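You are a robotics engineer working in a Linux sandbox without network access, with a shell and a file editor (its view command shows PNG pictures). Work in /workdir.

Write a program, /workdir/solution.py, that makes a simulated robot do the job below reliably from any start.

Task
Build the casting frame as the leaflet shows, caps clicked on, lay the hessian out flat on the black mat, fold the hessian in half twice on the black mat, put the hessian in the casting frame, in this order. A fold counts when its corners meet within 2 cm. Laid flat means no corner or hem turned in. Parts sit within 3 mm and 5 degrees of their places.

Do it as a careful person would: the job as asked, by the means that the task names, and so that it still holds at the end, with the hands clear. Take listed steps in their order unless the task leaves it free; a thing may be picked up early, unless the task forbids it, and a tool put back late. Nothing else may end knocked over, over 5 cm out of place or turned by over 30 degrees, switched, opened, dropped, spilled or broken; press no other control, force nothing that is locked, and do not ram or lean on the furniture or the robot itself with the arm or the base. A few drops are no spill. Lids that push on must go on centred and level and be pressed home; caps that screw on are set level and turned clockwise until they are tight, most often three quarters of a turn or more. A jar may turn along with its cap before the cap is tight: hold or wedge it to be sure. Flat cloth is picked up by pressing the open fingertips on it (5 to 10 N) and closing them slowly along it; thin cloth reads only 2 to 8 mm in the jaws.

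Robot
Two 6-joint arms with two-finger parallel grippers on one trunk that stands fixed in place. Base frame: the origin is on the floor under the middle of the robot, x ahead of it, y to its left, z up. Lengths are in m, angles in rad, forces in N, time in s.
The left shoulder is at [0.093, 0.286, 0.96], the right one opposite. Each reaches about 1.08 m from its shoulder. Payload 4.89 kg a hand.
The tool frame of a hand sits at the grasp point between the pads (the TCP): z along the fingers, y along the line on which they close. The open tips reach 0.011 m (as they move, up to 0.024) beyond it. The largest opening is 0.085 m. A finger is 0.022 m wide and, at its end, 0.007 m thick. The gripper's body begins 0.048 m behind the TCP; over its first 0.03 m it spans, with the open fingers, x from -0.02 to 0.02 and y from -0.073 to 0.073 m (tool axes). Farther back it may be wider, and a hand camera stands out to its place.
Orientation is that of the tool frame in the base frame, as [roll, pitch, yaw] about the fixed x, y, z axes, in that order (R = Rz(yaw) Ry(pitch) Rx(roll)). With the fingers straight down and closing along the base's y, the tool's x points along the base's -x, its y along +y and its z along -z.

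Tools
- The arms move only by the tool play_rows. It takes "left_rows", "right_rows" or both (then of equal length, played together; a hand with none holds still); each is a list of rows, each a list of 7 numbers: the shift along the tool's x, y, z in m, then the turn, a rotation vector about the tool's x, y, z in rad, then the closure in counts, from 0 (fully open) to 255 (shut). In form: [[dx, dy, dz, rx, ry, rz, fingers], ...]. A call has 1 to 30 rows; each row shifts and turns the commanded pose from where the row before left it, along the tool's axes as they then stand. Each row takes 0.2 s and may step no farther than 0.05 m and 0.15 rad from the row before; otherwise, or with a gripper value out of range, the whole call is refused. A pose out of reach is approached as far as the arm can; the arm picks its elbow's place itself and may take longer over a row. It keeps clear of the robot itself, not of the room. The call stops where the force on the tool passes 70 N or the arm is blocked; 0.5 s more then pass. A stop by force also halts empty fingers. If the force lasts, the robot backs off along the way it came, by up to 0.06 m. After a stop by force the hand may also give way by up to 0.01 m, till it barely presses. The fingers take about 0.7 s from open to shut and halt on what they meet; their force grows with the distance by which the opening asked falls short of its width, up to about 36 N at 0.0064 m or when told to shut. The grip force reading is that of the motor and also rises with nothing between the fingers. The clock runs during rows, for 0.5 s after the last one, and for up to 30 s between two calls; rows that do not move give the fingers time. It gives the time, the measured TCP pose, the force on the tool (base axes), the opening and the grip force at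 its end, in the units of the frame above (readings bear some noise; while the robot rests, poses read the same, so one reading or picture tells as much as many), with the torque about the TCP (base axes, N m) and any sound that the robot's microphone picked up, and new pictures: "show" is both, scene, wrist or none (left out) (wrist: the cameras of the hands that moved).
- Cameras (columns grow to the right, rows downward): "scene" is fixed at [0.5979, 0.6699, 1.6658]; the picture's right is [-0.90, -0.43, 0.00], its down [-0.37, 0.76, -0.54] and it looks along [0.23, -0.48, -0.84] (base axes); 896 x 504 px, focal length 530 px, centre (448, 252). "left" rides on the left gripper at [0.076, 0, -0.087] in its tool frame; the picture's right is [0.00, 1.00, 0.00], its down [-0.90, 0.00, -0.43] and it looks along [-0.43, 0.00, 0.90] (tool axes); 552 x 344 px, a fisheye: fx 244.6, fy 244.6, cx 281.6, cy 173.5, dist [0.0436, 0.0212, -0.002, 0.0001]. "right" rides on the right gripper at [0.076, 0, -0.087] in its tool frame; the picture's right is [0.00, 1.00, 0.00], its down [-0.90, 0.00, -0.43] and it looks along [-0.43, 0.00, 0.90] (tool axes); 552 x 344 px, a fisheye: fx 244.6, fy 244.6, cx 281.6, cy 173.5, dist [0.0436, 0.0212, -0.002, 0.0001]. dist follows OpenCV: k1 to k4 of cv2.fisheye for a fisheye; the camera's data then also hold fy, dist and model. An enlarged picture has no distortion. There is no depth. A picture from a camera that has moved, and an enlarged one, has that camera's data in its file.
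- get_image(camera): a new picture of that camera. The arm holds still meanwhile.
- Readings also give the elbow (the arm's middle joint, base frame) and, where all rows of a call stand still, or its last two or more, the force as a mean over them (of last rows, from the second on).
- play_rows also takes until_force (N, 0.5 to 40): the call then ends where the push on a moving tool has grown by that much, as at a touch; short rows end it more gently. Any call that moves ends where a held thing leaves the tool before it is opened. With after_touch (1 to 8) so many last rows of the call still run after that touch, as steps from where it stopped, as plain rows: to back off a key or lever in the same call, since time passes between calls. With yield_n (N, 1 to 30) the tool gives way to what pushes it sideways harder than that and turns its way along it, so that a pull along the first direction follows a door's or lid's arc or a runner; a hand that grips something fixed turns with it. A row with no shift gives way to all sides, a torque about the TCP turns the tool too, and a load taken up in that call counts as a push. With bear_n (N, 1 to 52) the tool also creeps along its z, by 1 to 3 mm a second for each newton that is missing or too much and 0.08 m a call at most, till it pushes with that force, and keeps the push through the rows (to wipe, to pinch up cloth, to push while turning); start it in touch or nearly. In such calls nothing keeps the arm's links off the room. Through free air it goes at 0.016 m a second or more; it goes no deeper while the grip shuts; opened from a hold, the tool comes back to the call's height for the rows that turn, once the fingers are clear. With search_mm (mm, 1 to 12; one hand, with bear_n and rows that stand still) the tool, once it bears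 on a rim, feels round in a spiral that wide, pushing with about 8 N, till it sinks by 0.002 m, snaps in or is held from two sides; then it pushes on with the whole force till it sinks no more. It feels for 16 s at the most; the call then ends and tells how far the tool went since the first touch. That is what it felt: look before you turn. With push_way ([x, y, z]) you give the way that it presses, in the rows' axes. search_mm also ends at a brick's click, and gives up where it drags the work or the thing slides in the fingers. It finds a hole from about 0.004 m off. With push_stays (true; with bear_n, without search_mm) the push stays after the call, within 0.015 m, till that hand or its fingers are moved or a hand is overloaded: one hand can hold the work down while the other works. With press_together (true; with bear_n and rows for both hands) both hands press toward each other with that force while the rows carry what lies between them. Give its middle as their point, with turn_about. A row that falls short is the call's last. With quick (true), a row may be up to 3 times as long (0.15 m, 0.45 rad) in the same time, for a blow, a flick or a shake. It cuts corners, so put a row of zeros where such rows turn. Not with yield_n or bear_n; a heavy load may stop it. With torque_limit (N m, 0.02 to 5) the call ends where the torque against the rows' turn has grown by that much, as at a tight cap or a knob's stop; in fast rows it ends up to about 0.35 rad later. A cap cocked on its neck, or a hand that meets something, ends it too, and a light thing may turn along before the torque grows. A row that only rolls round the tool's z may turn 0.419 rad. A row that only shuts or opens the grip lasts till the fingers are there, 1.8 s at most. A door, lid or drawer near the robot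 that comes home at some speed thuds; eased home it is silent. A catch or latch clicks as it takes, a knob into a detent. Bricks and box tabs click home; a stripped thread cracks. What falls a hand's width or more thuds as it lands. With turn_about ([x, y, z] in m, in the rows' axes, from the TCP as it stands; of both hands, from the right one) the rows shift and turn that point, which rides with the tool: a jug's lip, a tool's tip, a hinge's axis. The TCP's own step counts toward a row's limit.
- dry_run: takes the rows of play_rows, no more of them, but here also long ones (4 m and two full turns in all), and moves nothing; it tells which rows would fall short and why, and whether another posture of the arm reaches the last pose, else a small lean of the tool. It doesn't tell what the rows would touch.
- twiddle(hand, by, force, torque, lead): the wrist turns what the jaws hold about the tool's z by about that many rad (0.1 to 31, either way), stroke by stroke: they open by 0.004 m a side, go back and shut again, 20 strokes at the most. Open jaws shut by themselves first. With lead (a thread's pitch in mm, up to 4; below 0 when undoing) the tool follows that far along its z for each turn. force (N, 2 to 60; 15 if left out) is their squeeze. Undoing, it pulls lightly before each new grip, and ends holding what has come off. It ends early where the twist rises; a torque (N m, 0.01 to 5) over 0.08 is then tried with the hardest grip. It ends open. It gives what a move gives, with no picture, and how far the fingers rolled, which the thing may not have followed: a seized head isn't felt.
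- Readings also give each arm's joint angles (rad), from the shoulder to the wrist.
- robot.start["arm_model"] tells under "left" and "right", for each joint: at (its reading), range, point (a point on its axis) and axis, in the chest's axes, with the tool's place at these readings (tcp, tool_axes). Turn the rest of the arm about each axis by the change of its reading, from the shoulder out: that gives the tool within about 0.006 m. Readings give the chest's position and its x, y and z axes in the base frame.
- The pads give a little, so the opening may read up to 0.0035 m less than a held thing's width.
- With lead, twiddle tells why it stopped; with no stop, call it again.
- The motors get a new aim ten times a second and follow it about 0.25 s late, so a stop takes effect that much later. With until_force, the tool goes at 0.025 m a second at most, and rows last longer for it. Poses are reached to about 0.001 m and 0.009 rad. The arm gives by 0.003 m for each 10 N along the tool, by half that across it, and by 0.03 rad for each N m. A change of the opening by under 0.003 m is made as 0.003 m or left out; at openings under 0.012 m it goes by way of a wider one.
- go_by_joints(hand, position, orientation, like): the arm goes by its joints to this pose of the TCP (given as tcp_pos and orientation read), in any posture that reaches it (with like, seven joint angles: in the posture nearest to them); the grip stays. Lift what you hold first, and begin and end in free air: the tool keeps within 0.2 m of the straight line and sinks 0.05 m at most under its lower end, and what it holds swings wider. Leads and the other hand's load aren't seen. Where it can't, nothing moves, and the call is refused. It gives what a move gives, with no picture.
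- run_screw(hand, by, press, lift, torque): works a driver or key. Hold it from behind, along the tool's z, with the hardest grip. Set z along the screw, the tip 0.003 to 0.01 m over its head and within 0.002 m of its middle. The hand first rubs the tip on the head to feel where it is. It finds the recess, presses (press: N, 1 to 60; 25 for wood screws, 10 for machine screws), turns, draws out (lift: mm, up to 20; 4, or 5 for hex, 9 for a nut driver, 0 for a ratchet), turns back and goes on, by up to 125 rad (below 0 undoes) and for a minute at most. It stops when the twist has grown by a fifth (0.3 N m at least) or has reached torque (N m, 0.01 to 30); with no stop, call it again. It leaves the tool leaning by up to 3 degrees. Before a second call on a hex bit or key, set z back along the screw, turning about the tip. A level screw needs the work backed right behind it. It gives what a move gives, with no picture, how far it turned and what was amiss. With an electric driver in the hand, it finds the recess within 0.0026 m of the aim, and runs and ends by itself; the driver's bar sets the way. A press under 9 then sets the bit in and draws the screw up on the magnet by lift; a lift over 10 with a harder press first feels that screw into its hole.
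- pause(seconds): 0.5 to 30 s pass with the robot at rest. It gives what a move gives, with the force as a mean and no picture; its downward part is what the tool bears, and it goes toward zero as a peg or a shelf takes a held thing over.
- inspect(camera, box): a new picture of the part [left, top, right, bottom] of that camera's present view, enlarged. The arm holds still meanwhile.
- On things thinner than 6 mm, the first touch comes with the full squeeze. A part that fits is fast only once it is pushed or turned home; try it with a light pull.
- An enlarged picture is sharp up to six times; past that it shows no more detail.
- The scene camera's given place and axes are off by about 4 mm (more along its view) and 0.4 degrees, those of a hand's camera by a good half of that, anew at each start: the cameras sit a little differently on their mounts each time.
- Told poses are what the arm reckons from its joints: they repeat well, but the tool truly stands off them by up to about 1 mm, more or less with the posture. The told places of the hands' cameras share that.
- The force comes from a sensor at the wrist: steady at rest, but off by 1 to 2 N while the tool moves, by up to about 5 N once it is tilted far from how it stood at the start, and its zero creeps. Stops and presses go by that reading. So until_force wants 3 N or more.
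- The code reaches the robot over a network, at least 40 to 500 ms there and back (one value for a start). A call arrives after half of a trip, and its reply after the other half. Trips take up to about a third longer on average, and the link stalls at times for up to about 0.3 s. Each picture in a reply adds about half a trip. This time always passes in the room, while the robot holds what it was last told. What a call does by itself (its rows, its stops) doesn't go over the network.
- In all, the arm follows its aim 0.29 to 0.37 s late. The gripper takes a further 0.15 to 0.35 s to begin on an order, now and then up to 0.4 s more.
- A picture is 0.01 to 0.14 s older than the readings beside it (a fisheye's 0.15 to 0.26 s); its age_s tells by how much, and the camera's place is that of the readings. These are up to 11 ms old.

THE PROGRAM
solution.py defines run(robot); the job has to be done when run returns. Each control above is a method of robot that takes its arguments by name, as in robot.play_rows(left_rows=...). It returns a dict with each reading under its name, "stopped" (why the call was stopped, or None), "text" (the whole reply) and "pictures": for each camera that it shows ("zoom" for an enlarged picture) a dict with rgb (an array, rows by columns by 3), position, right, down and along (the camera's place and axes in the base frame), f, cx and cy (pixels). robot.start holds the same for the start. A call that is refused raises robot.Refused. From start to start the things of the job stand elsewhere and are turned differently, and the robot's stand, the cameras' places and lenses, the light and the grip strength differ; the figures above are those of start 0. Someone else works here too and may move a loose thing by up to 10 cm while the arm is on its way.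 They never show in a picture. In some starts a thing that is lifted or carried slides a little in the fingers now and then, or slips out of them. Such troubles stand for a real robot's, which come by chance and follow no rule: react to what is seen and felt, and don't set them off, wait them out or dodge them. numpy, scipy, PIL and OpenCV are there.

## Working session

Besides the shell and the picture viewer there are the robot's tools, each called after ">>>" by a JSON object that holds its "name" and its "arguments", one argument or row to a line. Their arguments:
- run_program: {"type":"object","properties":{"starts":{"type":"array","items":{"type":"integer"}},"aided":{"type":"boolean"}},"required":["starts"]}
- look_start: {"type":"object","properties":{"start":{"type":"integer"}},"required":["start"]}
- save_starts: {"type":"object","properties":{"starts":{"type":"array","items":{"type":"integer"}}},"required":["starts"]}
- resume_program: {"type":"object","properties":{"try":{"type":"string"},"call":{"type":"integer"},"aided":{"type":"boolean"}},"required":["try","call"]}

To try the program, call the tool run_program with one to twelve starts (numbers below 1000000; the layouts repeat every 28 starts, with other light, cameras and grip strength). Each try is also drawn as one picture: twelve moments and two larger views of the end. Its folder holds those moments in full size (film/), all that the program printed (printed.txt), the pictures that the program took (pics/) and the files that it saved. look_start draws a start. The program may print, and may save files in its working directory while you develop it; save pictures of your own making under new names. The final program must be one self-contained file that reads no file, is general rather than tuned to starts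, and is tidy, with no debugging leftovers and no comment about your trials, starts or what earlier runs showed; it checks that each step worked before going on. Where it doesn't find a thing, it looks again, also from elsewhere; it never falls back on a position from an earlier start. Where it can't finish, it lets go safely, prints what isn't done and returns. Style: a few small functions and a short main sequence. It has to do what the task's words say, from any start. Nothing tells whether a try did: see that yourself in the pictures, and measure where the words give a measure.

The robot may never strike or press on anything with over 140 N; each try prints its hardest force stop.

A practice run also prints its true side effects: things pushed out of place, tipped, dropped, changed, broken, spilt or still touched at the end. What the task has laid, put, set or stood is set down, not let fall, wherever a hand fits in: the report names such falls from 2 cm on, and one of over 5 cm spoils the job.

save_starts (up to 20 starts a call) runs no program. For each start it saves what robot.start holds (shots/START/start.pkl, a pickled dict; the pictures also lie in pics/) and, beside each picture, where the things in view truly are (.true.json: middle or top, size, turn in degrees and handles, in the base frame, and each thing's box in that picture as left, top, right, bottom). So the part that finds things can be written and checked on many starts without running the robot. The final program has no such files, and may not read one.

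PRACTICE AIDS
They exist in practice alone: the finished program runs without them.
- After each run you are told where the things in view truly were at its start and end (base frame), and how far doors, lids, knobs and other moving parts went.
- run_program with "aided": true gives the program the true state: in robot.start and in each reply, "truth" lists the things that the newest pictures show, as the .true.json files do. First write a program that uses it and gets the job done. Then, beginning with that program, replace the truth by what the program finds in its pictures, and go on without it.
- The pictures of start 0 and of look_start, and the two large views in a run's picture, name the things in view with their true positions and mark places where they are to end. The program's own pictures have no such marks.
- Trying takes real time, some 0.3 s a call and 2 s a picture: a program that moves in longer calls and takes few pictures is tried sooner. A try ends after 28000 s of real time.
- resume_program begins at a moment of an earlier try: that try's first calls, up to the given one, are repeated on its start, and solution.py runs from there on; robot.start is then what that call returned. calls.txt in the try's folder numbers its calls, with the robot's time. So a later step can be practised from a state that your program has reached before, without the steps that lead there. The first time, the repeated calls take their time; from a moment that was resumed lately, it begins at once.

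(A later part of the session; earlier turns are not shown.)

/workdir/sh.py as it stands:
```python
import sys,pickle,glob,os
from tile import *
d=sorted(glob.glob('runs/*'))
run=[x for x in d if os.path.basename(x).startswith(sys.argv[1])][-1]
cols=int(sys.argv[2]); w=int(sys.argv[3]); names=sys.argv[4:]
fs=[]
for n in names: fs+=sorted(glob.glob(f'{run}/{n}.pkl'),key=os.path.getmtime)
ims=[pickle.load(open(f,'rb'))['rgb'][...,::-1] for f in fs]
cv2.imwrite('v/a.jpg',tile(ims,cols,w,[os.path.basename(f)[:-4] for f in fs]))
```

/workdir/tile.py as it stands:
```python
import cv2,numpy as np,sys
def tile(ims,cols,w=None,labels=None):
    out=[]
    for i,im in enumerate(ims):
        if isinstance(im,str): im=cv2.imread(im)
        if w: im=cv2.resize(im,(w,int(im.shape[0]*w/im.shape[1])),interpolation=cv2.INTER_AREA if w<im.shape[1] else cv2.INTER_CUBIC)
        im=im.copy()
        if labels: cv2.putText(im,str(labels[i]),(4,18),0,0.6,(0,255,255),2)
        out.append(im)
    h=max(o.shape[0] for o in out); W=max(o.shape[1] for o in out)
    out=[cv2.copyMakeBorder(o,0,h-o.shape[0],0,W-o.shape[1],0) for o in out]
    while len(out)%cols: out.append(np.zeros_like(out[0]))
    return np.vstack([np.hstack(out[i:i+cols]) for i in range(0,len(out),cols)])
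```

```bash
cd /workdir && cat runs/025*/log.txt | cut -c1-230 | grep -v 'above'
```

```text
[13 p6 19s] frame [ 0.7701  0.3064  0.7586 -0.1452] [-0.7425  0.5218 -1.312  -1.5278 -1.5663  0.185 ] 0.0004
[17 p8 32s] fence [  0.9587   0.302  -89.7817] [  0.9583   0.3336   0.7771 -89.8972   0.       0.    ] 0.0260
[20 p8 38s] gripped L[0.9588 0.3341 0.7768][-89.9   0.    0.1] F[0.4, 0.1, 0.7] T[0.03, 0.03, 0.02] w=0.018
[23 p9 45s] in hand [ 1.5067  1.685  -3.0192] [0.2803 0.1225 0.     1.0424 0.     0.3921] [([0.772, 0.212, 0.85], 0), ([0.994, 0.303, 0.758], 0)]
[28 p9 54s] down L[0.7355 0.2126 0.795 ][-0.1 -0.1 -0.1] F[0.1, 0.0, 2.5] T[-0.03, 0.3, 0.03] w=0.018 [ 0.7364  0.2131  0.7956 -0.1452  0.      0.    ] [([0.987, 0.039, 0.758], 0), ([1.03, 0.02, 0.758], 0)]
[34 p11 67s] fence [  0.9951   0.3038 -90.7812] [  0.9934   0.3355   0.7772 -90.7181   5.9995  -0.0752] 0.0283
[37 p11 73s] gripped L[0.9944 0.3356 0.778 ][-90.9   6.2  -0.1] F[-0.1, 0.3, 2.6] T[0.01, -0.05, 0.0] w=0.018
[40 p12 81s] in hand [ -0.2566   2.1461 -10.9165] [0.3853 0.2741 0.     0.8947 0.     0.654 ] [([0.769, 0.212, 0.776], 0), ([0.772, 0.399, 0.85], 1)]
[45 p12 88s] down L[0.7397 0.4003 0.8414][-0.4  0.5  0.4] F[0.2, 0.0, 1.1] T[-0.03, -0.03, -0.03] w=0.018 [ 0.7386  0.3999  0.7956 -0.1452  0.      0.    ] [([0.987, 0.039, 0.758], 0), ([1.03, 0.02, 0.758], 0)]
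[46 p12 93s] jiggled L[0.7375 0.3988 0.8274][ 0.  -0.5 -0.5] F[0.8, -2.6, -0.4] T[-0.05, 0.03, -0.11] w=0.018
[47 p12 95s] down L[0.7374 0.3987 0.795 ][ 0.  -0.3 -0.2] F[-0.4, -3.6, 0.3] T[-0.01, 0.3, 0.01] w=0.018 [ 0.7386  0.3999  0.7956 -0.1452  0.      0.    ] [([0.987, 0.039, 0.758], 0), ([1.03, 0.02, 0.758], 0)]
[53 p14 109s] fence [  0.9873   0.0408 -95.335 ] [  0.9825   0.0585   0.778  -95.3103  19.9142  -1.851 ] 0.0331
[56 p14 116s] gripped L[0.9835 0.0578 0.7776][-95.3  21.1  -2. ] F[0.8, 0.6, -0.6] T[-0.02, 0.06, -0.02] w=0.018
[59 p15 123s] in hand [0.8988 0.3342 7.1726] [0.1537 0.4353 0.     1.3401 0.     1.126 ] [([0.661, 0.305, 0.85], 0), ([1.03, 0.02, 0.758], 0)]
[64 p15 131s] down L[0.6615 0.3241 0.7949][-90.3  -0.   -0.2] F[-0.5, -1.0, 1.7] T[0.03, -0.02, 0.01] w=0.018 [  0.6615   0.3246   0.7956 -90.1452   0.       0.    ] [([0.662, 0.306, 0.776], 0), ([1.03, 0.02, 0.758], 0)]
[70 p17 144s] fence [  1.0303   0.0215 -90.1117] [  1.02     0.0807   0.7787 -90.1542  30.9999  -0.0834] 0.0359
[73 p17 152s] gripped L[1.0215 0.0812 0.7788][-90.5  31.   -0.4] F[1.3, 0.3, 0.0] T[0.08, 0.13, -0.04] w=0.018
[76 p17 159s] set down L[0.9375 0.3657 0.78  ][-89.9  -0.   -0.1] F[0.4, 0.0, 1.1] T[0.09, 0.03, -0.01] w=0.018
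[82 p19 172s] fence [  0.9382   0.3065 -90.1948] [  0.9376   0.323    0.7771 -90.1768   0.      -0.    ] 0.0260
[85 p19 179s] gripped L[0.9381 0.3235 0.7775][-90.   -0.1  -0. ] F[0.7, 0.5, 0.5] T[-0.08, 0.06, 0.01] w=0.018
[88 p20 183s] in hand [-0.5104  1.371  -4.6208] [0.3454 0.2348 0.     0.9411 0.     1.4111] [([0.662, 0.306, 0.776], 0), ([0.878, 0.304, 0.85], 0)]
[93 p20 192s] down L[0.8784 0.3232 0.7954][-90.   -0.1   0.1] F[-0.1, -0.1, 1.8] T[0.04, 0.02, 0.01] w=0.018 [  0.8789   0.3226   0.7956 -90.1452   0.       0.    ] [([0.662, 0.306, 0.776], 0), ([0.879, 0.305, 0.776], 0)]
[99 p22 203s] cap [0.6627 0.4507 0.7486] -90
[106 p22 213s] gripped L[0.663  0.451  0.7677][-90.1  -0.4  -0.1] F[0.7, 0.2, 0.6] T[0.0, 0.08, 0.01] w=0.0176
[114 p23 226s]    * {'heard': 'snap'}
[114 p23 226s] touch L[0.6616 0.2125 0.8218][-90.1   0.   -0. ] F[-0.2, -1.6, -1.2] T[-0.05, 0.12, -0.02] w=0.0176 [  0.6619   0.2137   0.8211 -90.1032   0.       0.    ]
[115 p23 228s] press L[0.6618 0.2132 0.8181][-90.2   0.1  -0.2] F[-8.3, -3.7, 25.4] T[-0.06, 0.26, -0.02] w=0.0176 [  0.6619   0.2137   0.8211 -90.1032   0.       0.    ]
```

```bash
cd /workdir && python3 sh.py 025 5 350 p021 p022 p023 p024 p025 p026 p027 p028 p029 p055; ls runs/025*/p0*.pkl | tail -1
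```

```text
runs/025_start9/p055.pkl
```

View /workdir/v/a.jpg

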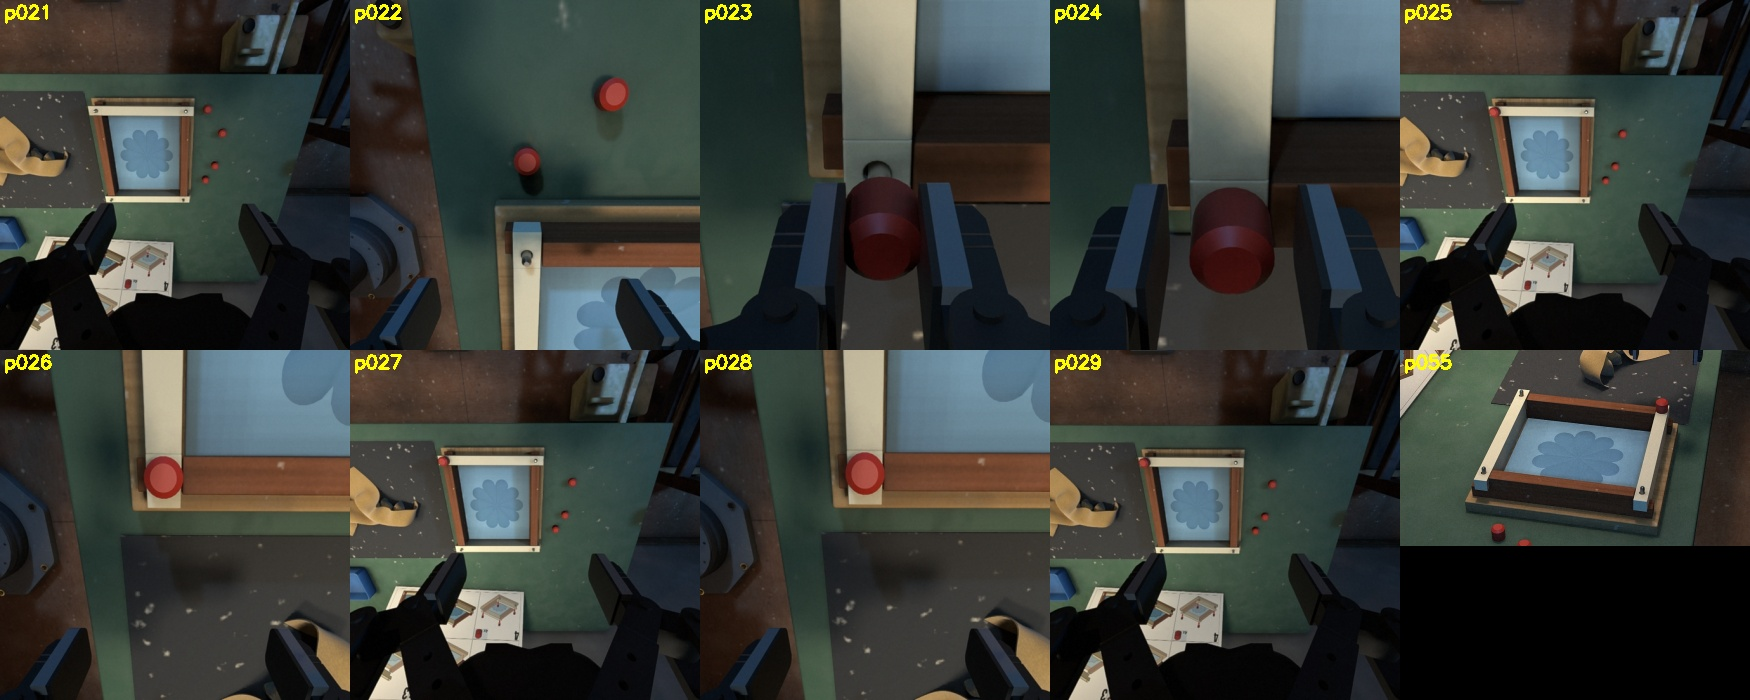

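```bash
cd /workdir && ls && cat src/a_base.py
```

```text
__pycache__
core.py
dev.py
kin.py
lib.py
m.py
mk.py
ms.py
pics
runs
sh.py
shots
solution.py
src
start0
t_lay.py
t_pinch.py
tile.py
v
"""Builds the casting frame, lays the hessian out, folds it twice and puts it in the frame.

A hand's pose is [x, y, z, yaw, lean_x, lean_y]: the TCP in m, then in degrees the turn about the
vertical and how far the fingertips lean toward +x and +y. The jaws close across the yaw's heading.
"""
import itertools
from collections import namedtuple

import cv2
import numpy as np
from scipy.optimize import least_squares
from scipy.spatial.transform import Rotation

OPEN = 0.085                    # widest opening of the jaws
TIP = 0.0235                    # how far the nearly shut fingertips reach beyond the TCP
CAMERA = np.array([0.076, 0, -0.087])
UP = np.array([0, 0, 1.0])


class Stuck(Exception):
    """A step of the job could not be done."""


# ---------------------------------------------------------------- geometry

def unit(vector):
    return np.asarray(vector, float) / np.linalg.norm(vector)


def heading(degrees):
    return np.array([np.cos(np.radians(degrees)), np.sin(np.radians(degrees))])


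def bearing(vector):
    return np.degrees(np.arctan2(vector[1], vector[0]))


def nearest(angle, to, period=180):
    """The angle, give or take whole periods, that lies nearest to another."""
    return to + (angle - to + period / 2) % period - period / 2


def apart(a, b):
    """Level distance between points."""
    return np.linalg.norm(np.asarray(a)[..., :2] - np.asarray(b)[..., :2], axis=-1)


def spin(yaw):
    return Rotation.from_euler('z', yaw, degrees=True).as_matrix()


def pose(xy, z, yaw=0, lean=(0, 0)):
    return np.array([xy[0], xy[1], z, yaw, *lean], float)


def axes(at):
    """The tool's x, y and z at a pose, as columns."""
    lean = Rotation.from_rotvec([at[5], -at[4], 0], degrees=True).as_matrix()
    return lean @ spin(at[3]) @ np.diag([-1.0, 1, -1])


def shifted(at, by):
    at = np.array(at, float)
    at[:len(by)] += by
    return at


def backed(at, distance):
    return shifted(at, -distance * axes(at)[:, 2])


# ---------------------------------------------------------------- arms

class Hand:
    def __init__(self, rig, name):
        self.rig, self.name = rig, name
        self.side = 1 if name == 'left' else -1
        self.root = np.array([0.06, 0.42 * self.side, 0.96])
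        self.opening = self.width if self.read('gripper_force') < 5 else 0.0
        self.mount_error = np.zeros(6)

    def read(self, name):
        return self.rig.state[f'{self.name}_{name}']

    @property
    def width(self):
        return self.read('grip_width')

    @property
    def pose(self):
        tool = Rotation.from_euler('xyz', self.read('orientation')).as_matrix()
        lean = heading(bearing(tool[:, 2])) * np.degrees(np.arccos(np.clip(-tool[2, 2], -1, 1)))
        yaw = -bearing(axes([0, 0, 0, 0, *lean]).T @ tool[:, 0])
        joints = np.degrees(self.read('joint angles'))
        return np.array([*self.read('tcp_pos'), nearest(yaw, (joints[6] - joints[0]) * self.side, 360), *lean])

    def slack(self, at):
        """How much farther the arm could stretch at a pose."""
        fingers = axes(at)[:, 2]
        wrist = at[:3] - 0.242 * fingers - self.root
        swing = bearing(wrist) + self.side * np.degrees(np.arcsin(0.134 / np.hypot(*wrist[:2])))
        forearm = wrist - 0.1 * unit(np.cross(fingers, [*heading(swing + 90), 0]))
        return 0.817 - np.hypot(forearm[:2] @ heading(swing), forearm[2])

    def reachable(self, at, margin=0.008):
        """The pose, leaning outward as far as the arm needs."""
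        at = np.array(at, float)
        while self.slack(at) < margin and np.hypot(*at[4:]) < 65:
            at[4:] += 0.5 * unit((at[:3] - self.root)[:2])
        return at

    def go(self, *goals, **options):
        return self.rig.move(*[{self: goal} for goal in goals], **options)

    def settle(self, at):
        """Goes to a pose and takes out what is left of the arm's error."""
        for _ in range(4):
            self.go(at, still=1)
            error = np.abs(self.pose - at)
            if error[:3].max() < 0.0003 and error[3:].max() < 0.12:
                break

    def feel(self, to, force=4):
        """Moves gently toward a pose; tells whether something was met on the way."""
        return not self.go(to, step=0.005, until_force=force)

    def grip(self, opening, **options):
        self.go((None, opening), still=2, **options)

    def look(self, half=160, row=160):
        """An undistorted picture from the hand's camera."""
        box = [281 - half, row - half, 281 + half, row + half]
        return remounted(self.rig.robot.inspect(camera=self.name, box=box)['pictures']['zoom'], self.mount_error)


class Rig:
    def __init__(self, robot):
        self.robot, self.state = robot, robot.start
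        self.left, self.right = Hand(self, 'left'), Hand(self, 'right')

    def move(self, *legs, step=0.04, turn=7.5, jaw=1.0, still=0, **options):
        """Plays legs, each {hand: pose or (pose, opening)}; tells whether they ran to their end."""
        ways = {hand: [np.r_[hand.pose, hand.opening]] for leg in legs for hand in leg}
        for leg in legs:
            changes = {}
            for hand, way in ways.items():
                at, opening = leg[hand] if isinstance(leg.get(hand), tuple) else (leg.get(hand), None)
                goal = np.r_[way[-1][:6] if at is None else hand.reachable(at),
                             way[-1][6] if opening is None else opening]
                changes[hand] = goal - way[-1]
            count = int(np.ceil(max(max(np.linalg.norm(d[:3]) / step, np.linalg.norm(d[3:6]) / turn,
                                        abs(d[6]) / jaw, 1e-3) for d in changes.values())))
            for hand, way in ways.items():
                between = [way[-1] + changes[hand] * (i + 1) / count for i in range(count)]
                way += [np.r_[hand.reachable(at[:6], 0.004), at[6]] for at in between]
        for way in ways.values():
            way += [way[-1]] * still
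        for first in range(0, len(way) - 1, 30):
            parts = {hand: way[first:first + 31] for hand, way in ways.items()}
            self.state = self.robot.play_rows(**{f'{h.name}_rows': rows(part) for h, part in parts.items()}, **options)
            for hand, part in parts.items():
                hand.opening = part[-1][6]
            if self.state['stopped'] or any('out of reach' in key for key in self.state):
                return False
        return True


def rows(way):
    return [[*map(float, axes(a).T @ (b - a)[:3]),
             *map(float, Rotation.from_matrix(axes(a).T @ axes(b)).as_rotvec()),
             int(np.clip(round((0.0853 - b[6]) / 0.000334), 0, 255))] for a, b in zip(way, way[1:])]


# ---------------------------------------------------------------- pictures

def camera_axes(picture):
    return np.array([picture['right'], picture['down'], picture['along']]).T


def remounted(picture, error):
    """The picture with its camera shifted and turned by the error of its mount."""
    frame = camera_axes(picture)
    right, down, along = (frame @ Rotation.from_rotvec(error[3:]).as_matrix()).T
    return {**picture, 'position': picture['position'] + frame @ error[:3], 'right': right, 'down': down, 'along': along}


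def project(picture, points):
    local = (np.asarray(points, float) - picture['position']) @ camera_axes(picture)
    return local[..., :2] / np.maximum(local[..., 2:], 1e-3) * picture['f'] + (picture['cx'], picture['cy'])


def on_plane(picture, pixels, z):
    """Where the pixels' rays meet a level plane."""
    flat = (np.asarray(pixels, float) - (picture['cx'], picture['cy'])) / picture['f']
    rays = np.concatenate([flat, np.ones_like(flat[..., :1])], -1) @ camera_axes(picture).T
    return picture['position'] + rays * (z - picture['position'][2]) / rays[..., 2:]


def shades(picture):
    """Per pixel the logarithms of red over green, of blue over green, and of red."""
    red, green, blue = cv2.split(np.log(cv2.GaussianBlur(picture['rgb'].astype(np.float32), (0, 0), 0.9) + 2))
    return np.dstack([red - green, blue - green, red])


def sample(picture, image, points):
    """The image's values at a two-dimensional array of points; NaN outside the picture."""
    pixels = project(picture, points).astype(np.float32)
    return cv2.remap(image, pixels, None, cv2.INTER_LINEAR, borderValue=(np.nan,) * 4)


def plane_grid(centre, half, z, cell):
    steps = np.arange(-half, half + cell / 2, cell)
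    return np.dstack([*np.meshgrid(centre[0] + steps, centre[1] + steps, indexing='ij'), np.full((len(steps),) * 2, z)])


def disc(diameter):
    return cv2.getStructuringElement(cv2.MORPH_ELLIPSE, (diameter, diameter))


def blobs(mask, least=30):
    """The outlines of a mask's patches, largest first."""
    outlines = cv2.findContours(np.uint8(mask), cv2.RETR_EXTERNAL, cv2.CHAIN_APPROX_NONE)[0]
    return [o[:, 0] for o in sorted(outlines, key=cv2.contourArea, reverse=True) if cv2.contourArea(o) > least]
```

```bash
cd /workdir && cat src/b_see.py src/c_frame.py
```

```text
# ---------------------------------------------------------------- finding the frame's parts

Fence = namedtuple('Fence', 'name length hole tongue redness contrast')     # hole: from the middle; tongue: below the top
LONG = Fence('long fence', 0.248, 0.108, 0.018, (0.2, 0.85), 0.2)
SHORT = Fence('short fence', 0.218, 0.093, 0.0, (-0.35, 0.22), 0.4)
THICK, TALL, TONGUE = 0.018, 0.036, 0.026           # a fence's section, and the length of a tongue
CAP = 0.018                                         # a cap's width and height
INLAY = np.array([0.097, 0.082])                    # half the size of the blue inlay
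INLAY_TOP, BASE_TOP, PIN_TOP = 0.019, 0.018, 0.066  # above the table
Frame = namedtuple('Frame', 'centre yaw table')


def inlay_outline(picture, z):
    """The outline of the blue patch that has the inlay's size, or None."""
    rgb = cv2.GaussianBlur(picture['rgb'].astype(np.float32), (0, 0), 0.9)
    for outline in blobs(rgb[..., 2] > rgb[..., 0], 3000) + blobs(shades(picture)[..., 1] > 0.12, 3000):
        size = sorted(cv2.minAreaRect(np.float32(on_plane(picture, outline, z)[:, :2]))[1], reverse=True)
        if np.abs(size / (2 * INLAY) - 1).max() < 0.2:
            return outline[::max(1, len(outline) // 200)]
    return None


def inlay_guess(picture, outline, z):
    centre, size, yaw = cv2.minAreaRect(np.float32(on_plane(picture, outline, z)[:, :2]))
    return np.array([*centre, z, nearest(yaw + 90 * (size[1] > size[0]), 0)])


def fit_inlay(views, guess):
    """From (picture, outline) pairs: the inlay's x, y, z and yaw, the error of the camera's mount, the misfit."""
    def misfit(p):
        local = [(on_plane(remounted(picture, p[4:]), outline, p[2]) - p[:3]) @ spin(p[3]) for picture, outline in views]
        return 1000 * np.r_[(np.abs(np.vstack(local)[:, :2]) - INLAY).max(1), p[4:7], 0.6 * p[7:]]
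    best = least_squares(misfit, np.r_[guess, np.zeros(6)], loss='soft_l1', x_scale=np.r_[[1e-3] * 3, 0.1, [1e-3] * 6])
    return best.x[:4], best.x[4:], np.percentile(np.abs(best.fun), 80) / 1000


def fence_edges(kind, gap):
    """For each edge of a fence's top, points just inside and just outside it; the origin is the top's middle."""
    run, edges = np.linspace(-1, 1, 24), []
    for sign in (1, -1):
        ring = np.array([*heading(172 * run), 0 * run]).T
        edges += [[np.c_[run * (kind.length / 2 - TONGUE), 0 * run + sign * (THICK / 2 + d), 0 * run] for d in (-gap, gap)],
                  [np.c_[0 * run + sign * (kind.length / 2 + d), run * 0.006, 0 * run - kind.tongue] for d in (-gap, gap)],
                  [ring * (0.0037 - d) + (sign * kind.hole, 0, -kind.tongue) for d in (-gap, gap)]]
    return np.array(edges)


def edge_steps(picture, image, kind, origins, turns, gap):
    """For fences at several places: the image's mean step from outside to inside across each edge."""
    edges = fence_edges(kind, gap)
    points = origins[:, None] + edges.reshape(-1, 3) @ turns.swapaxes(1, 2)
    values = sample(picture, image, points).reshape(len(points), *edges.shape)
    return np.nan_to_num(values[:, :, 0] - values[:, :, 1]).mean(2)


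def fit_fence(picture, kind, middle, turn, spread):
    """Lays a fence on the picture's edges, starting from its top's middle and its axes.

    Gives the shift (m) and the turn (degrees) in those axes, which spread limits, and the steps in
    colour across the two sides, the two ends and the two holes.
    """
    def placed(moves):
        return middle + moves[:, :3] @ turn.T, turn @ Rotation.from_rotvec(moves[:, 3:], degrees=True).as_matrix()
    image, random = shades(picture), np.random.default_rng(0)
    pixel = np.linalg.norm(middle - picture['position']) / picture['f']
    trials = random.uniform(-1, 1, (3000, 6)) * spread
    for gap in np.geomspace(0.0025, max(0.0004, 0.8 * pixel), 9):
        steps = np.linalg.norm(edge_steps(picture, image, kind, *placed(trials), gap), axis=-1)
        elite = trials[np.argsort(-np.sqrt(steps) @ np.tile([2, 1, 1], 2))[:40]]
        trials = elite[random.integers(20, size=500)] + 0.6 * np.subtract(*elite[random.integers(40, size=(2, 500))])
    best = np.median(elite, 0)
    return best, edge_steps(picture, image, kind, *placed(best[None]), 0.002)[0].reshape(2, 3, 3).swapaxes(0, 1)


def fit_standing(picture, kind, middle, yaw):
    """x, y and yaw of a level fence whose top's middle is near a point, and the steps across its edges."""
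    move, steps = fit_fence(picture, kind, middle, spin(yaw), (0.022, 0.006, 0, 0, 0, 3))
    return np.array([*(middle + spin(yaw) @ move[:3])[:2], yaw + move[5]]), steps


def strip_kernel(length, yaw, cell):
    """Rewards a strip as wide as a fence and marks down what goes on beyond its ends."""
    along, across, _ = np.abs(plane_grid((0, 0), 0.15, 0, cell) @ spin(yaw)).transpose(2, 0, 1)
    inside = (across < 0.007) & (along < length / 2)
    beyond = (across < 0.007) & (np.abs(along - length / 2 - 0.016) < 0.009)
    return np.float32(inside / inside.sum() - 0.25 * beyond / beyond.sum())


def see_fences(picture, kind, table):
    """x, y and yaw of the fences of a kind that stand on the table."""
    cell, top = 0.002, table + TALL
    grid = plane_grid(on_plane(picture, (276, 250), top), 0.42, top, cell)
    redness, blueness, light = cv2.split(np.nan_to_num(sample(picture, shades(picture), grid)))
    ridge = cv2.morphologyEx(light, cv2.MORPH_TOPHAT, disc(15)) > kind.contrast
    mask = np.float32(ridge & (redness > kind.redness[0]) & (redness < kind.redness[1]) & (blueness < 0.2))
    yaws = np.arange(-150, 30, 2.0)
    scores = np.array([cv2.filter2D(mask, -1, strip_kernel(kind.length, yaw, cell)) for yaw in yaws])
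    found = []
    while scores.max() > 0.55:
        turn, row, column = np.unravel_index(scores.argmax(), scores.shape)
        along, across, _ = np.abs((grid - grid[row, column]) @ spin(yaws[turn])).transpose(2, 0, 1)
        scores[:, (along < 0.15) & (across < 0.017)] = 0
        fence, steps = fit_standing(picture, kind, grid[row, column], yaws[turn])
        sides, ends, holes = steps[..., 2]
        if min(sides.min(), ends.max(), holes.max()) > 0.22:
            found.append(fence)
    return found


def see_caps(picture, z):
    """The middles of the red caps, taken to lie at a height."""
    redness = shades(picture)[..., 0]
    found = []
    for outline in blobs(cv2.morphologyEx(np.uint8(redness > 0.72), cv2.MORPH_OPEN, disc(3)), 25):
        pixel, size, _ = cv2.minAreaRect(outline)
        middle = on_plane(picture, pixel, z)
        size = np.array(size) / picture['f'] * ((middle - picture['position']) @ picture['along'])
        if 0.8 * CAP < size.min() and size.max() < 1.9 * CAP and 1 < outline.min() and outline.max() < len(redness) - 2:
            found.append(middle)
    return found


# ---------------------------------------------------------------- building the frame

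LOOKOUTS = [pose((0.84, 0.22), 1.12, 0, (8, 0)), pose((0.70, 0.38), 1.10), pose((0.74, 0.0), 1.10),
            pose((0.78, 0.50), 1.08, -90), pose((0.80, 0.15), 1.05, -130)]
TRAVEL = 0.13           # height of the TCP over the table on the way
TRIES = 5


def rise(hand, z):
    if hand.pose[2] < z:
        hand.go(shifted(hand.pose, (0, 0, z - hand.pose[2])))


def search(hand, see, what, first=0):
    """Looks from one place after another till see(picture) gives something."""
    for lookout in LOOKOUTS[first:] + LOOKOUTS[:first]:
        hand.go((lookout, OPEN), still=1)
        found = see(hand.look(172, 172))
        if len(found):
            return found
    raise Stuck(f'no {what} is to be seen')


def camera_over(point, z, yaw, tilt=0):
    """The pose from which the upper middle of the hand's picture falls on a point."""
    at = pose(point, z, yaw, -tilt * heading(yaw))
    camera, gaze = at[:3] + axes(at) @ CAMERA, axes(at) @ (-0.26, 0, 0.97)
    return shifted(at, (point[:3] - camera - gaze * (point[2] - camera[2]) / gaze[2])[:2])


def find_frame(hand, z=0.76):
    """Measures the base from several sides; the same pictures tell how the camera sits on the hand."""
    def see(picture):
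        outline = inlay_outline(picture, z)
        return [] if outline is None else inlay_guess(picture, outline, z)
    for _ in range(TRIES):
        guess, views = search(hand, see, 'base', first=1), []
        for yaw, height, tilt in ((60, 0.19, 12), (0, 0.17, 0), (-40, 0.24, -10), (-90, 0.19, 8), (-150, 0.17, 0)):
            hand.go(camera_over(guess, z + height, yaw, tilt), still=2)
            picture = hand.look(130, 130)
            views += [(picture, outline) for outline in [inlay_outline(picture, z)] if outline is not None]
        if len(views) >= 4:
            inlay, error, misfit = fit_inlay(views, guess)
            note('frame', inlay, error * 1000, misfit)
            if misfit < 0.0012:
                hand.mount_error += error
                return Frame(inlay[:2], inlay[3], inlay[2] - INLAY_TOP)
    raise Stuck('the base could not be measured')


def on_frame(frame, x, y, height):
    return np.r_[frame.centre, frame.table] + spin(frame.yaw) @ (x, y, height)


def over_base(frame, point):
    return np.all(np.abs((np.r_[point[:2] - frame.centre, 0] @ spin(frame.yaw))[:2]) < INLAY + 0.03)


def fence_grip(hand, fence, offset, table):
    """The pose and opening for taking a fence beside its middle, tipped over it as far as the reach needs."""
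    top = fence[:2] - offset * heading(fence[2])
    outward = heading(fence[2] + 90) * np.sign(heading(fence[2] + 90) @ (top - hand.root[:2]))
    for tilt in range(56):
        cos, sin = heading(tilt)
        depth = 0.022 * cos ** 2
        excess = (depth + THICK / 2 * sin) * sin / cos
        at = pose(top, table + TALL, fence[2], tilt * outward)
        at = backed(shifted(at, -excess / 2 * np.r_[cos * outward, sin]), TIP - depth)
        if hand.slack(at) > 0.009:
            return at, THICK * cos + excess + 0.008
    return None, None


def take_fence(hand, kind, frame):
    """Takes the nearest loose fence of a kind; gives how far from its middle, or None if that failed."""
    def loose(picture):
        return [f for f in see_fences(picture, kind, frame.table) if not over_base(frame, f)]
    fence = min(search(hand, loose, kind.name), key=lambda f: f[0])
    for _ in range(TRIES):
        for offset in (kind.hole - CAMERA[0], 0.06):
            at, opening = fence_grip(hand, fence, offset, frame.table)
            if at is not None and np.hypot(*at[4:]) < 30:
                break
        if at is None:
            raise Stuck(f'a {kind.name} is out of reach')
        hover = backed(at, 0.075)
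        hand.go((shifted(hover, (0, 0, max(0, frame.table + TRAVEL - hover[2]))), OPEN), hover, still=2)
        seen = loose(hand.look())
        if not seen:
            return None
        before, fence = fence, min(seen, key=lambda f: apart(f, fence))
        note('fence', fence, at, opening)
        if apart(fence, before) < 0.008:
            break
    at, opening = fence_grip(hand, fence, offset, frame.table)
    hand.go((backed(at, 0.06), opening), backed(at, 0.032), still=1)
    if not hand.feel(at, 6):
        hand.grip(0, jaw=0.004)
        note('gripped', hand)
        if abs(hand.width - THICK) < 0.004:
            return offset
        hand.grip(opening, jaw=0.004)
    hand.go(hover)
    return None


def fence_in_hand(hand, kind, offset):
    """How far the held fence's middle lies from the TCP along the fence; None if it is not there."""
    if abs(hand.width - THICK) > 0.004:
        return None
    at, turn = hand.pose, axes(hand.pose) @ np.diag([-1.0, 1, -1])
    move, steps = fit_fence(hand.look(100, 100), kind, at[:3] + turn @ (offset, 0, -0.003), turn, (0.02, 0.0015, 0.01, 0, 0, 0))
    note('in hand', move[:3] * 1000, np.linalg.norm(steps, axis=-1).ravel(), [(t['centre'], t['tilt']) for t in truth(kind.name)])
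    return offset + move[0]


def jiggle(hand, about, radius, force):
    """Circles round a place while bearing down lightly."""
    circle = [pose(about[:2] + radius * heading(angle), hand.pose[2], about[3]) for angle in range(0, 721, 45)]
    hand.go(*circle, pose(about, hand.pose[2], about[3]), still=1, bear_n=force)


def lower_on_pins(hand, home, slack):
    """Lowers the held part, jiggling it where it catches; tells whether it got near home."""
    for radius in (0.002, 0.002, 0.003, 0.004, None):
        hand.feel(shifted(home, (0, 0, -0.012)), 12)
        note('down', hand, home, [(t['centre'], t['tilt']) for t in truth('short fence')])
        if hand.pose[2] < home[2] + slack:
            return True
        if radius:
            jiggle(hand, home, radius, 6)
            note('jiggled', hand)
    return False


def seat_fence(hand, kind, offset, place, yaw, frame):
    """Lowers the held fence onto its two pins, its top's middle to a place; tells whether it went home."""
    hand.go(pose(place[:2] - offset * heading(yaw), frame.table + TRAVEL, yaw), still=2, step=0.03)
    offset = fence_in_hand(hand, kind, offset)
    if offset is None:
        return False
    home = pose(place[:2] - offset * heading(yaw), place[2] + 0.002, yaw)
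    hand.settle(shifted(home, (0, 0, 0.044 + kind.tongue)))
    note('above', hand, home)
    return lower_on_pins(hand, home, 0.004)


def set_down(hand, at, table):
    """Stands the held part on the table and lets go."""
    rise(hand, table + 0.075)
    hand.go(shifted(at, (0, 0, hand.pose[2] - at[2])), shifted(at, (0, 0, 0.03)), step=0.03)
    hand.feel(shifted(at, (0, 0, -0.015)), 10)
    note('set down', hand)
    hand.grip(0.04, jaw=0.004)
    rise(hand, table + TRAVEL)


def fit_a_fence(hand, kind, place, yaw, frame):
    for _ in range(TRIES):
        offset = take_fence(hand, kind, frame)
        if offset is None:
            continue
        if np.hypot(*hand.pose[4:]) < 28:
            rise(hand, frame.table + TRAVEL)
            if seat_fence(hand, kind, offset, place, yaw, frame):
                hand.grip(0.032, jaw=0.005)
                rise(hand, frame.table + TRAVEL)
                return
            raise Stuck('not seated')
        across = nearest(frame.yaw + 90, -60)
        set_down(hand, pose(on_frame(frame, 0.168, 0, 0)[:2] - offset * heading(across), frame.table + TALL, across), frame.table)
    raise Stuck(f'a {kind.name} would not go on its pins')


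def build_frame(hand, frame):
    for side in (-1, 1):
        fit_a_fence(hand, LONG, on_frame(frame, 0, side * (SHORT.hole + 0.0004), BASE_TOP + TALL), frame.yaw, frame)
    for side in (-1, 1):
        fit_a_fence(hand, SHORT, on_frame(frame, side * (LONG.hole + 0.0007), 0, BASE_TOP + TALL), nearest(frame.yaw + 90, -60), frame)
    for x, y in itertools.product((-1, 1), repeat=2):
        fit_a_cap(hand, on_frame(frame, x * LONG.hole, y * SHORT.hole, PIN_TOP), frame)


def cap_yaw(cap, others, frame):
    """The yaw at which the fingers, coming down beside a cap, stay clearest of the other caps and the base."""
    def room(yaw):
        fingers = [cap[:2] + side * out * heading(yaw + 90) + along * heading(yaw)
                   for side in (-1, 1) for out in (0.016, 0.028) for along in (-0.011, 0, 0.011)]
        to_base = (np.abs((fingers - frame.centre) @ spin(frame.yaw)[:2, :2]) - INLAY - 0.033).max(1).min()
        return min([0.012, to_base] + [apart(fingers, other).min() - CAP / 2 for other in others])
    return max(range(-135, 45, 15), key=lambda yaw: room(yaw) - 1e-5 * abs(yaw + 90))


def take_cap(hand, frame):
    """Takes a loose cap; tells whether it is in the jaws."""
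    def loose(picture):
        return [cap for cap in see_caps(picture, frame.table + CAP / 2)
                if not over_base(frame, cap) and apart(cap, hand.root) < 1.05]
    caps = search(hand, loose, 'loose cap', first=1)
    cap = min(caps, key=lambda c: c[0])
    for _ in range(TRIES):
        yaw = cap_yaw(cap, [other for other in caps if apart(other, cap) > 0.01], frame)
        hand.go((pose(cap[:2] + 0.05 * heading(yaw), frame.table + 0.11, yaw), OPEN), still=2)
        caps = loose(hand.look(130, 130))
        if not caps:
            return False
        before, cap = cap, min(caps, key=lambda c: apart(c, cap))
        note('cap', cap, yaw)
        if apart(cap, before) < 0.008:
            break
    at = pose(cap, frame.table + 0.004 + TIP, yaw)
    hand.go((shifted(at, (0, 0, 0.07)), CAP + 0.012))
    hand.settle(shifted(at, (0, 0, 0.022)))
    if not hand.feel(at, 6):
        hand.grip(0, jaw=0.005)
        note('gripped', hand)
        if abs(hand.width - CAP) < 0.004:
            return True
        hand.grip(CAP + 0.012, jaw=0.005)
    rise(hand, frame.table + TRAVEL)
    return False


def fit_a_cap(hand, pin, frame):
    for _ in range(TRIES):
        if not take_cap(hand, frame):
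            continue
        rise(hand, frame.table + 0.11)
        home = pose(pin, frame.table + BASE_TOP + TALL + 0.004 + TIP, hand.pose[3])
        hand.go(shifted(home, (0, 0, 0.03)), step=0.03)
        hand.settle(shifted(home, (0, 0, 0.018)))
        hand.look(70, 190)
        hand.feel(shifted(home, (0, 0, -0.01)), 4)
        note('touch', hand, home)
        hand.feel(shifted(home, (0, 0, -0.015)), 35)
        note('press', hand, home)
        hand.grip(0.03, jaw=0.005)
        hand.look(70, 190)
        rise(hand, frame.table + 0.11)
        return
```

```bash
cd /workdir && cat dev.py mk.py solution.py sh.py ms.py; ls runs
```

```text
"""development hooks: logging, saving of pictures, truth"""
import sys,pickle,time,os
sys.path.insert(0,'/workdir')
import numpy as np, core
from core import *
np.set_printoptions(precision=4,suppress=True,linewidth=200)
T0=time.time()
class D: n=0; calls=0; truth=None; rig=None; log=open('log.txt','w'); quiet=()
def fmt(a):
    if isinstance(a,Hand): return f"{a.name[0].upper()}{np.round(a.pose[:3],4)}{np.round(a.pose[3:],1)} F{a.read('force')} T{a.read('ft_torque')} w={a.width}"
    if isinstance(a,(float,np.floating)): return '%.4f'%a
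    return str(a).replace('\n','')
def note(*a):
    s=f'[{D.calls} p{D.n} {time.time()-T0:.0f}s] '+' '.join(map(fmt,a)); D.log.write(s+'\n'); D.log.flush()
core.note=note
class Spy:
    def __init__(s,r): s.r=r; s.start=r.start; s.Refused=r.Refused
    def __getattr__(s,k):
        f=getattr(s.r,k)
        def call(**kw):
            rep=f(**kw); D.calls+=1
            if rep.get('truth'): D.truth=rep['truth']
            if k in('inspect','get_image'):
                D.n+=1; p=dict(list(rep['pictures'].values())[0]); p['truth']=rep.get('truth'); p['cam']=kw['camera']
                if D.rig: p['read']={k:v for k,v in D.rig.state.items() if k not in('pictures','text','arm_model','truth')}; p['err']=getattr(D.rig,kw['camera']).mount_error.copy() if kw['camera']!='scene' else None
                pickle.dump(p,open('p%03d.pkl'%D.n,'wb'))
            else:
                ex={a:v for a,v in rep.items() if 'joints allow' not in a and not a.startswith(('left_','right_','chest','time_s','text','pictures','truth')) and v is not None and 'as much as was asked' not in str(v)}
                if ex: note('   *',str(ex)[:300])
            return rep
        return call
def rig_for(robot):
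    D.rig=Rig(Spy(robot)); return D.rig
def truth(name): return [t for t in D.truth or [] if t['name']==name]
def scene(rig,P=(0.785,-0.015,0.78),r=100):
    if not hasattr(D,'sc'): D.sc=rig.robot.r.get_image(camera='scene')['pictures']['scene']; D.calls+=1
    u,v=project(D.sc,P); return rig.robot.inspect(camera='scene',box=[int(b) for b in (max(0,u-r),max(0,v-r),min(895,u+r),min(503,v+r))])
core.truth=truth
import glob
open('/workdir/core.py','w').write(''.join(open(f).read() for f in sorted(glob.glob('/workdir/src/*.py'))))
import sys; sys.path.insert(0,'/workdir')
from dev import *
def run(robot):
    g=rig_for(robot); L,R=g.left,g.right
    try:
        R.go(pose((0.55,-0.35),1.05,0))
        F=find_frame(L)
        build_frame(L,F)
    except Stuck as e: print(e)
    scene(g,(0.77,0.305,0.78),80)
import sys,pickle,glob,os
from tile import *
d=sorted(glob.glob('runs/*'))
run=[x for x in d if os.path.basename(x).startswith(sys.argv[1])][-1]
cols=int(sys.argv[2]); w=int(sys.argv[3]); names=sys.argv[4:]
fs=[]
for n in names: fs+=sorted(glob.glob(f'{run}/{n}.pkl'),key=os.path.getmtime)
ims=[pickle.load(open(f,'rb'))['rgb'][...,::-1] for f in fs]
cv2.imwrite('v/a.jpg',tile(ims,cols,w,[os.path.basename(f)[:-4] for f in fs]))
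import sys,pickle,glob,os
from tile import *
cols=int(sys.argv[2]); w=int(sys.argv[3]); fs=[]
for r in sorted(glob.glob(f'runs/{sys.argv[1]}*'),key=lambda p:int(p.split('start')[1])):
    for n in sys.argv[4:]: fs+=sorted(glob.glob(f'{r}/{n}.pkl'),key=os.path.getmtime)
ims=[pickle.load(open(f,'rb'))['rgb'][...,::-1] for f in fs]
cv2.imwrite('v/a.jpg',tile(ims,cols,w,[f.split('start')[1][:-4] for f in fs]))
003_start0
004_start1
005_start1
006_start10
007_start10
008_start10
009_start10
010_start10
011_start10
012_start10
013_start10
014_start10
015_start10
016_start10
017_start10
018_start10
019_start0
020_start0
020_start1
020_start10
020_start11
020_start2
020_start3
020_start4
020_start5
020_start6
020_start7
020_start8
020_start9
021_start21
022_start21
023_start21
024_start21
025_start9
```

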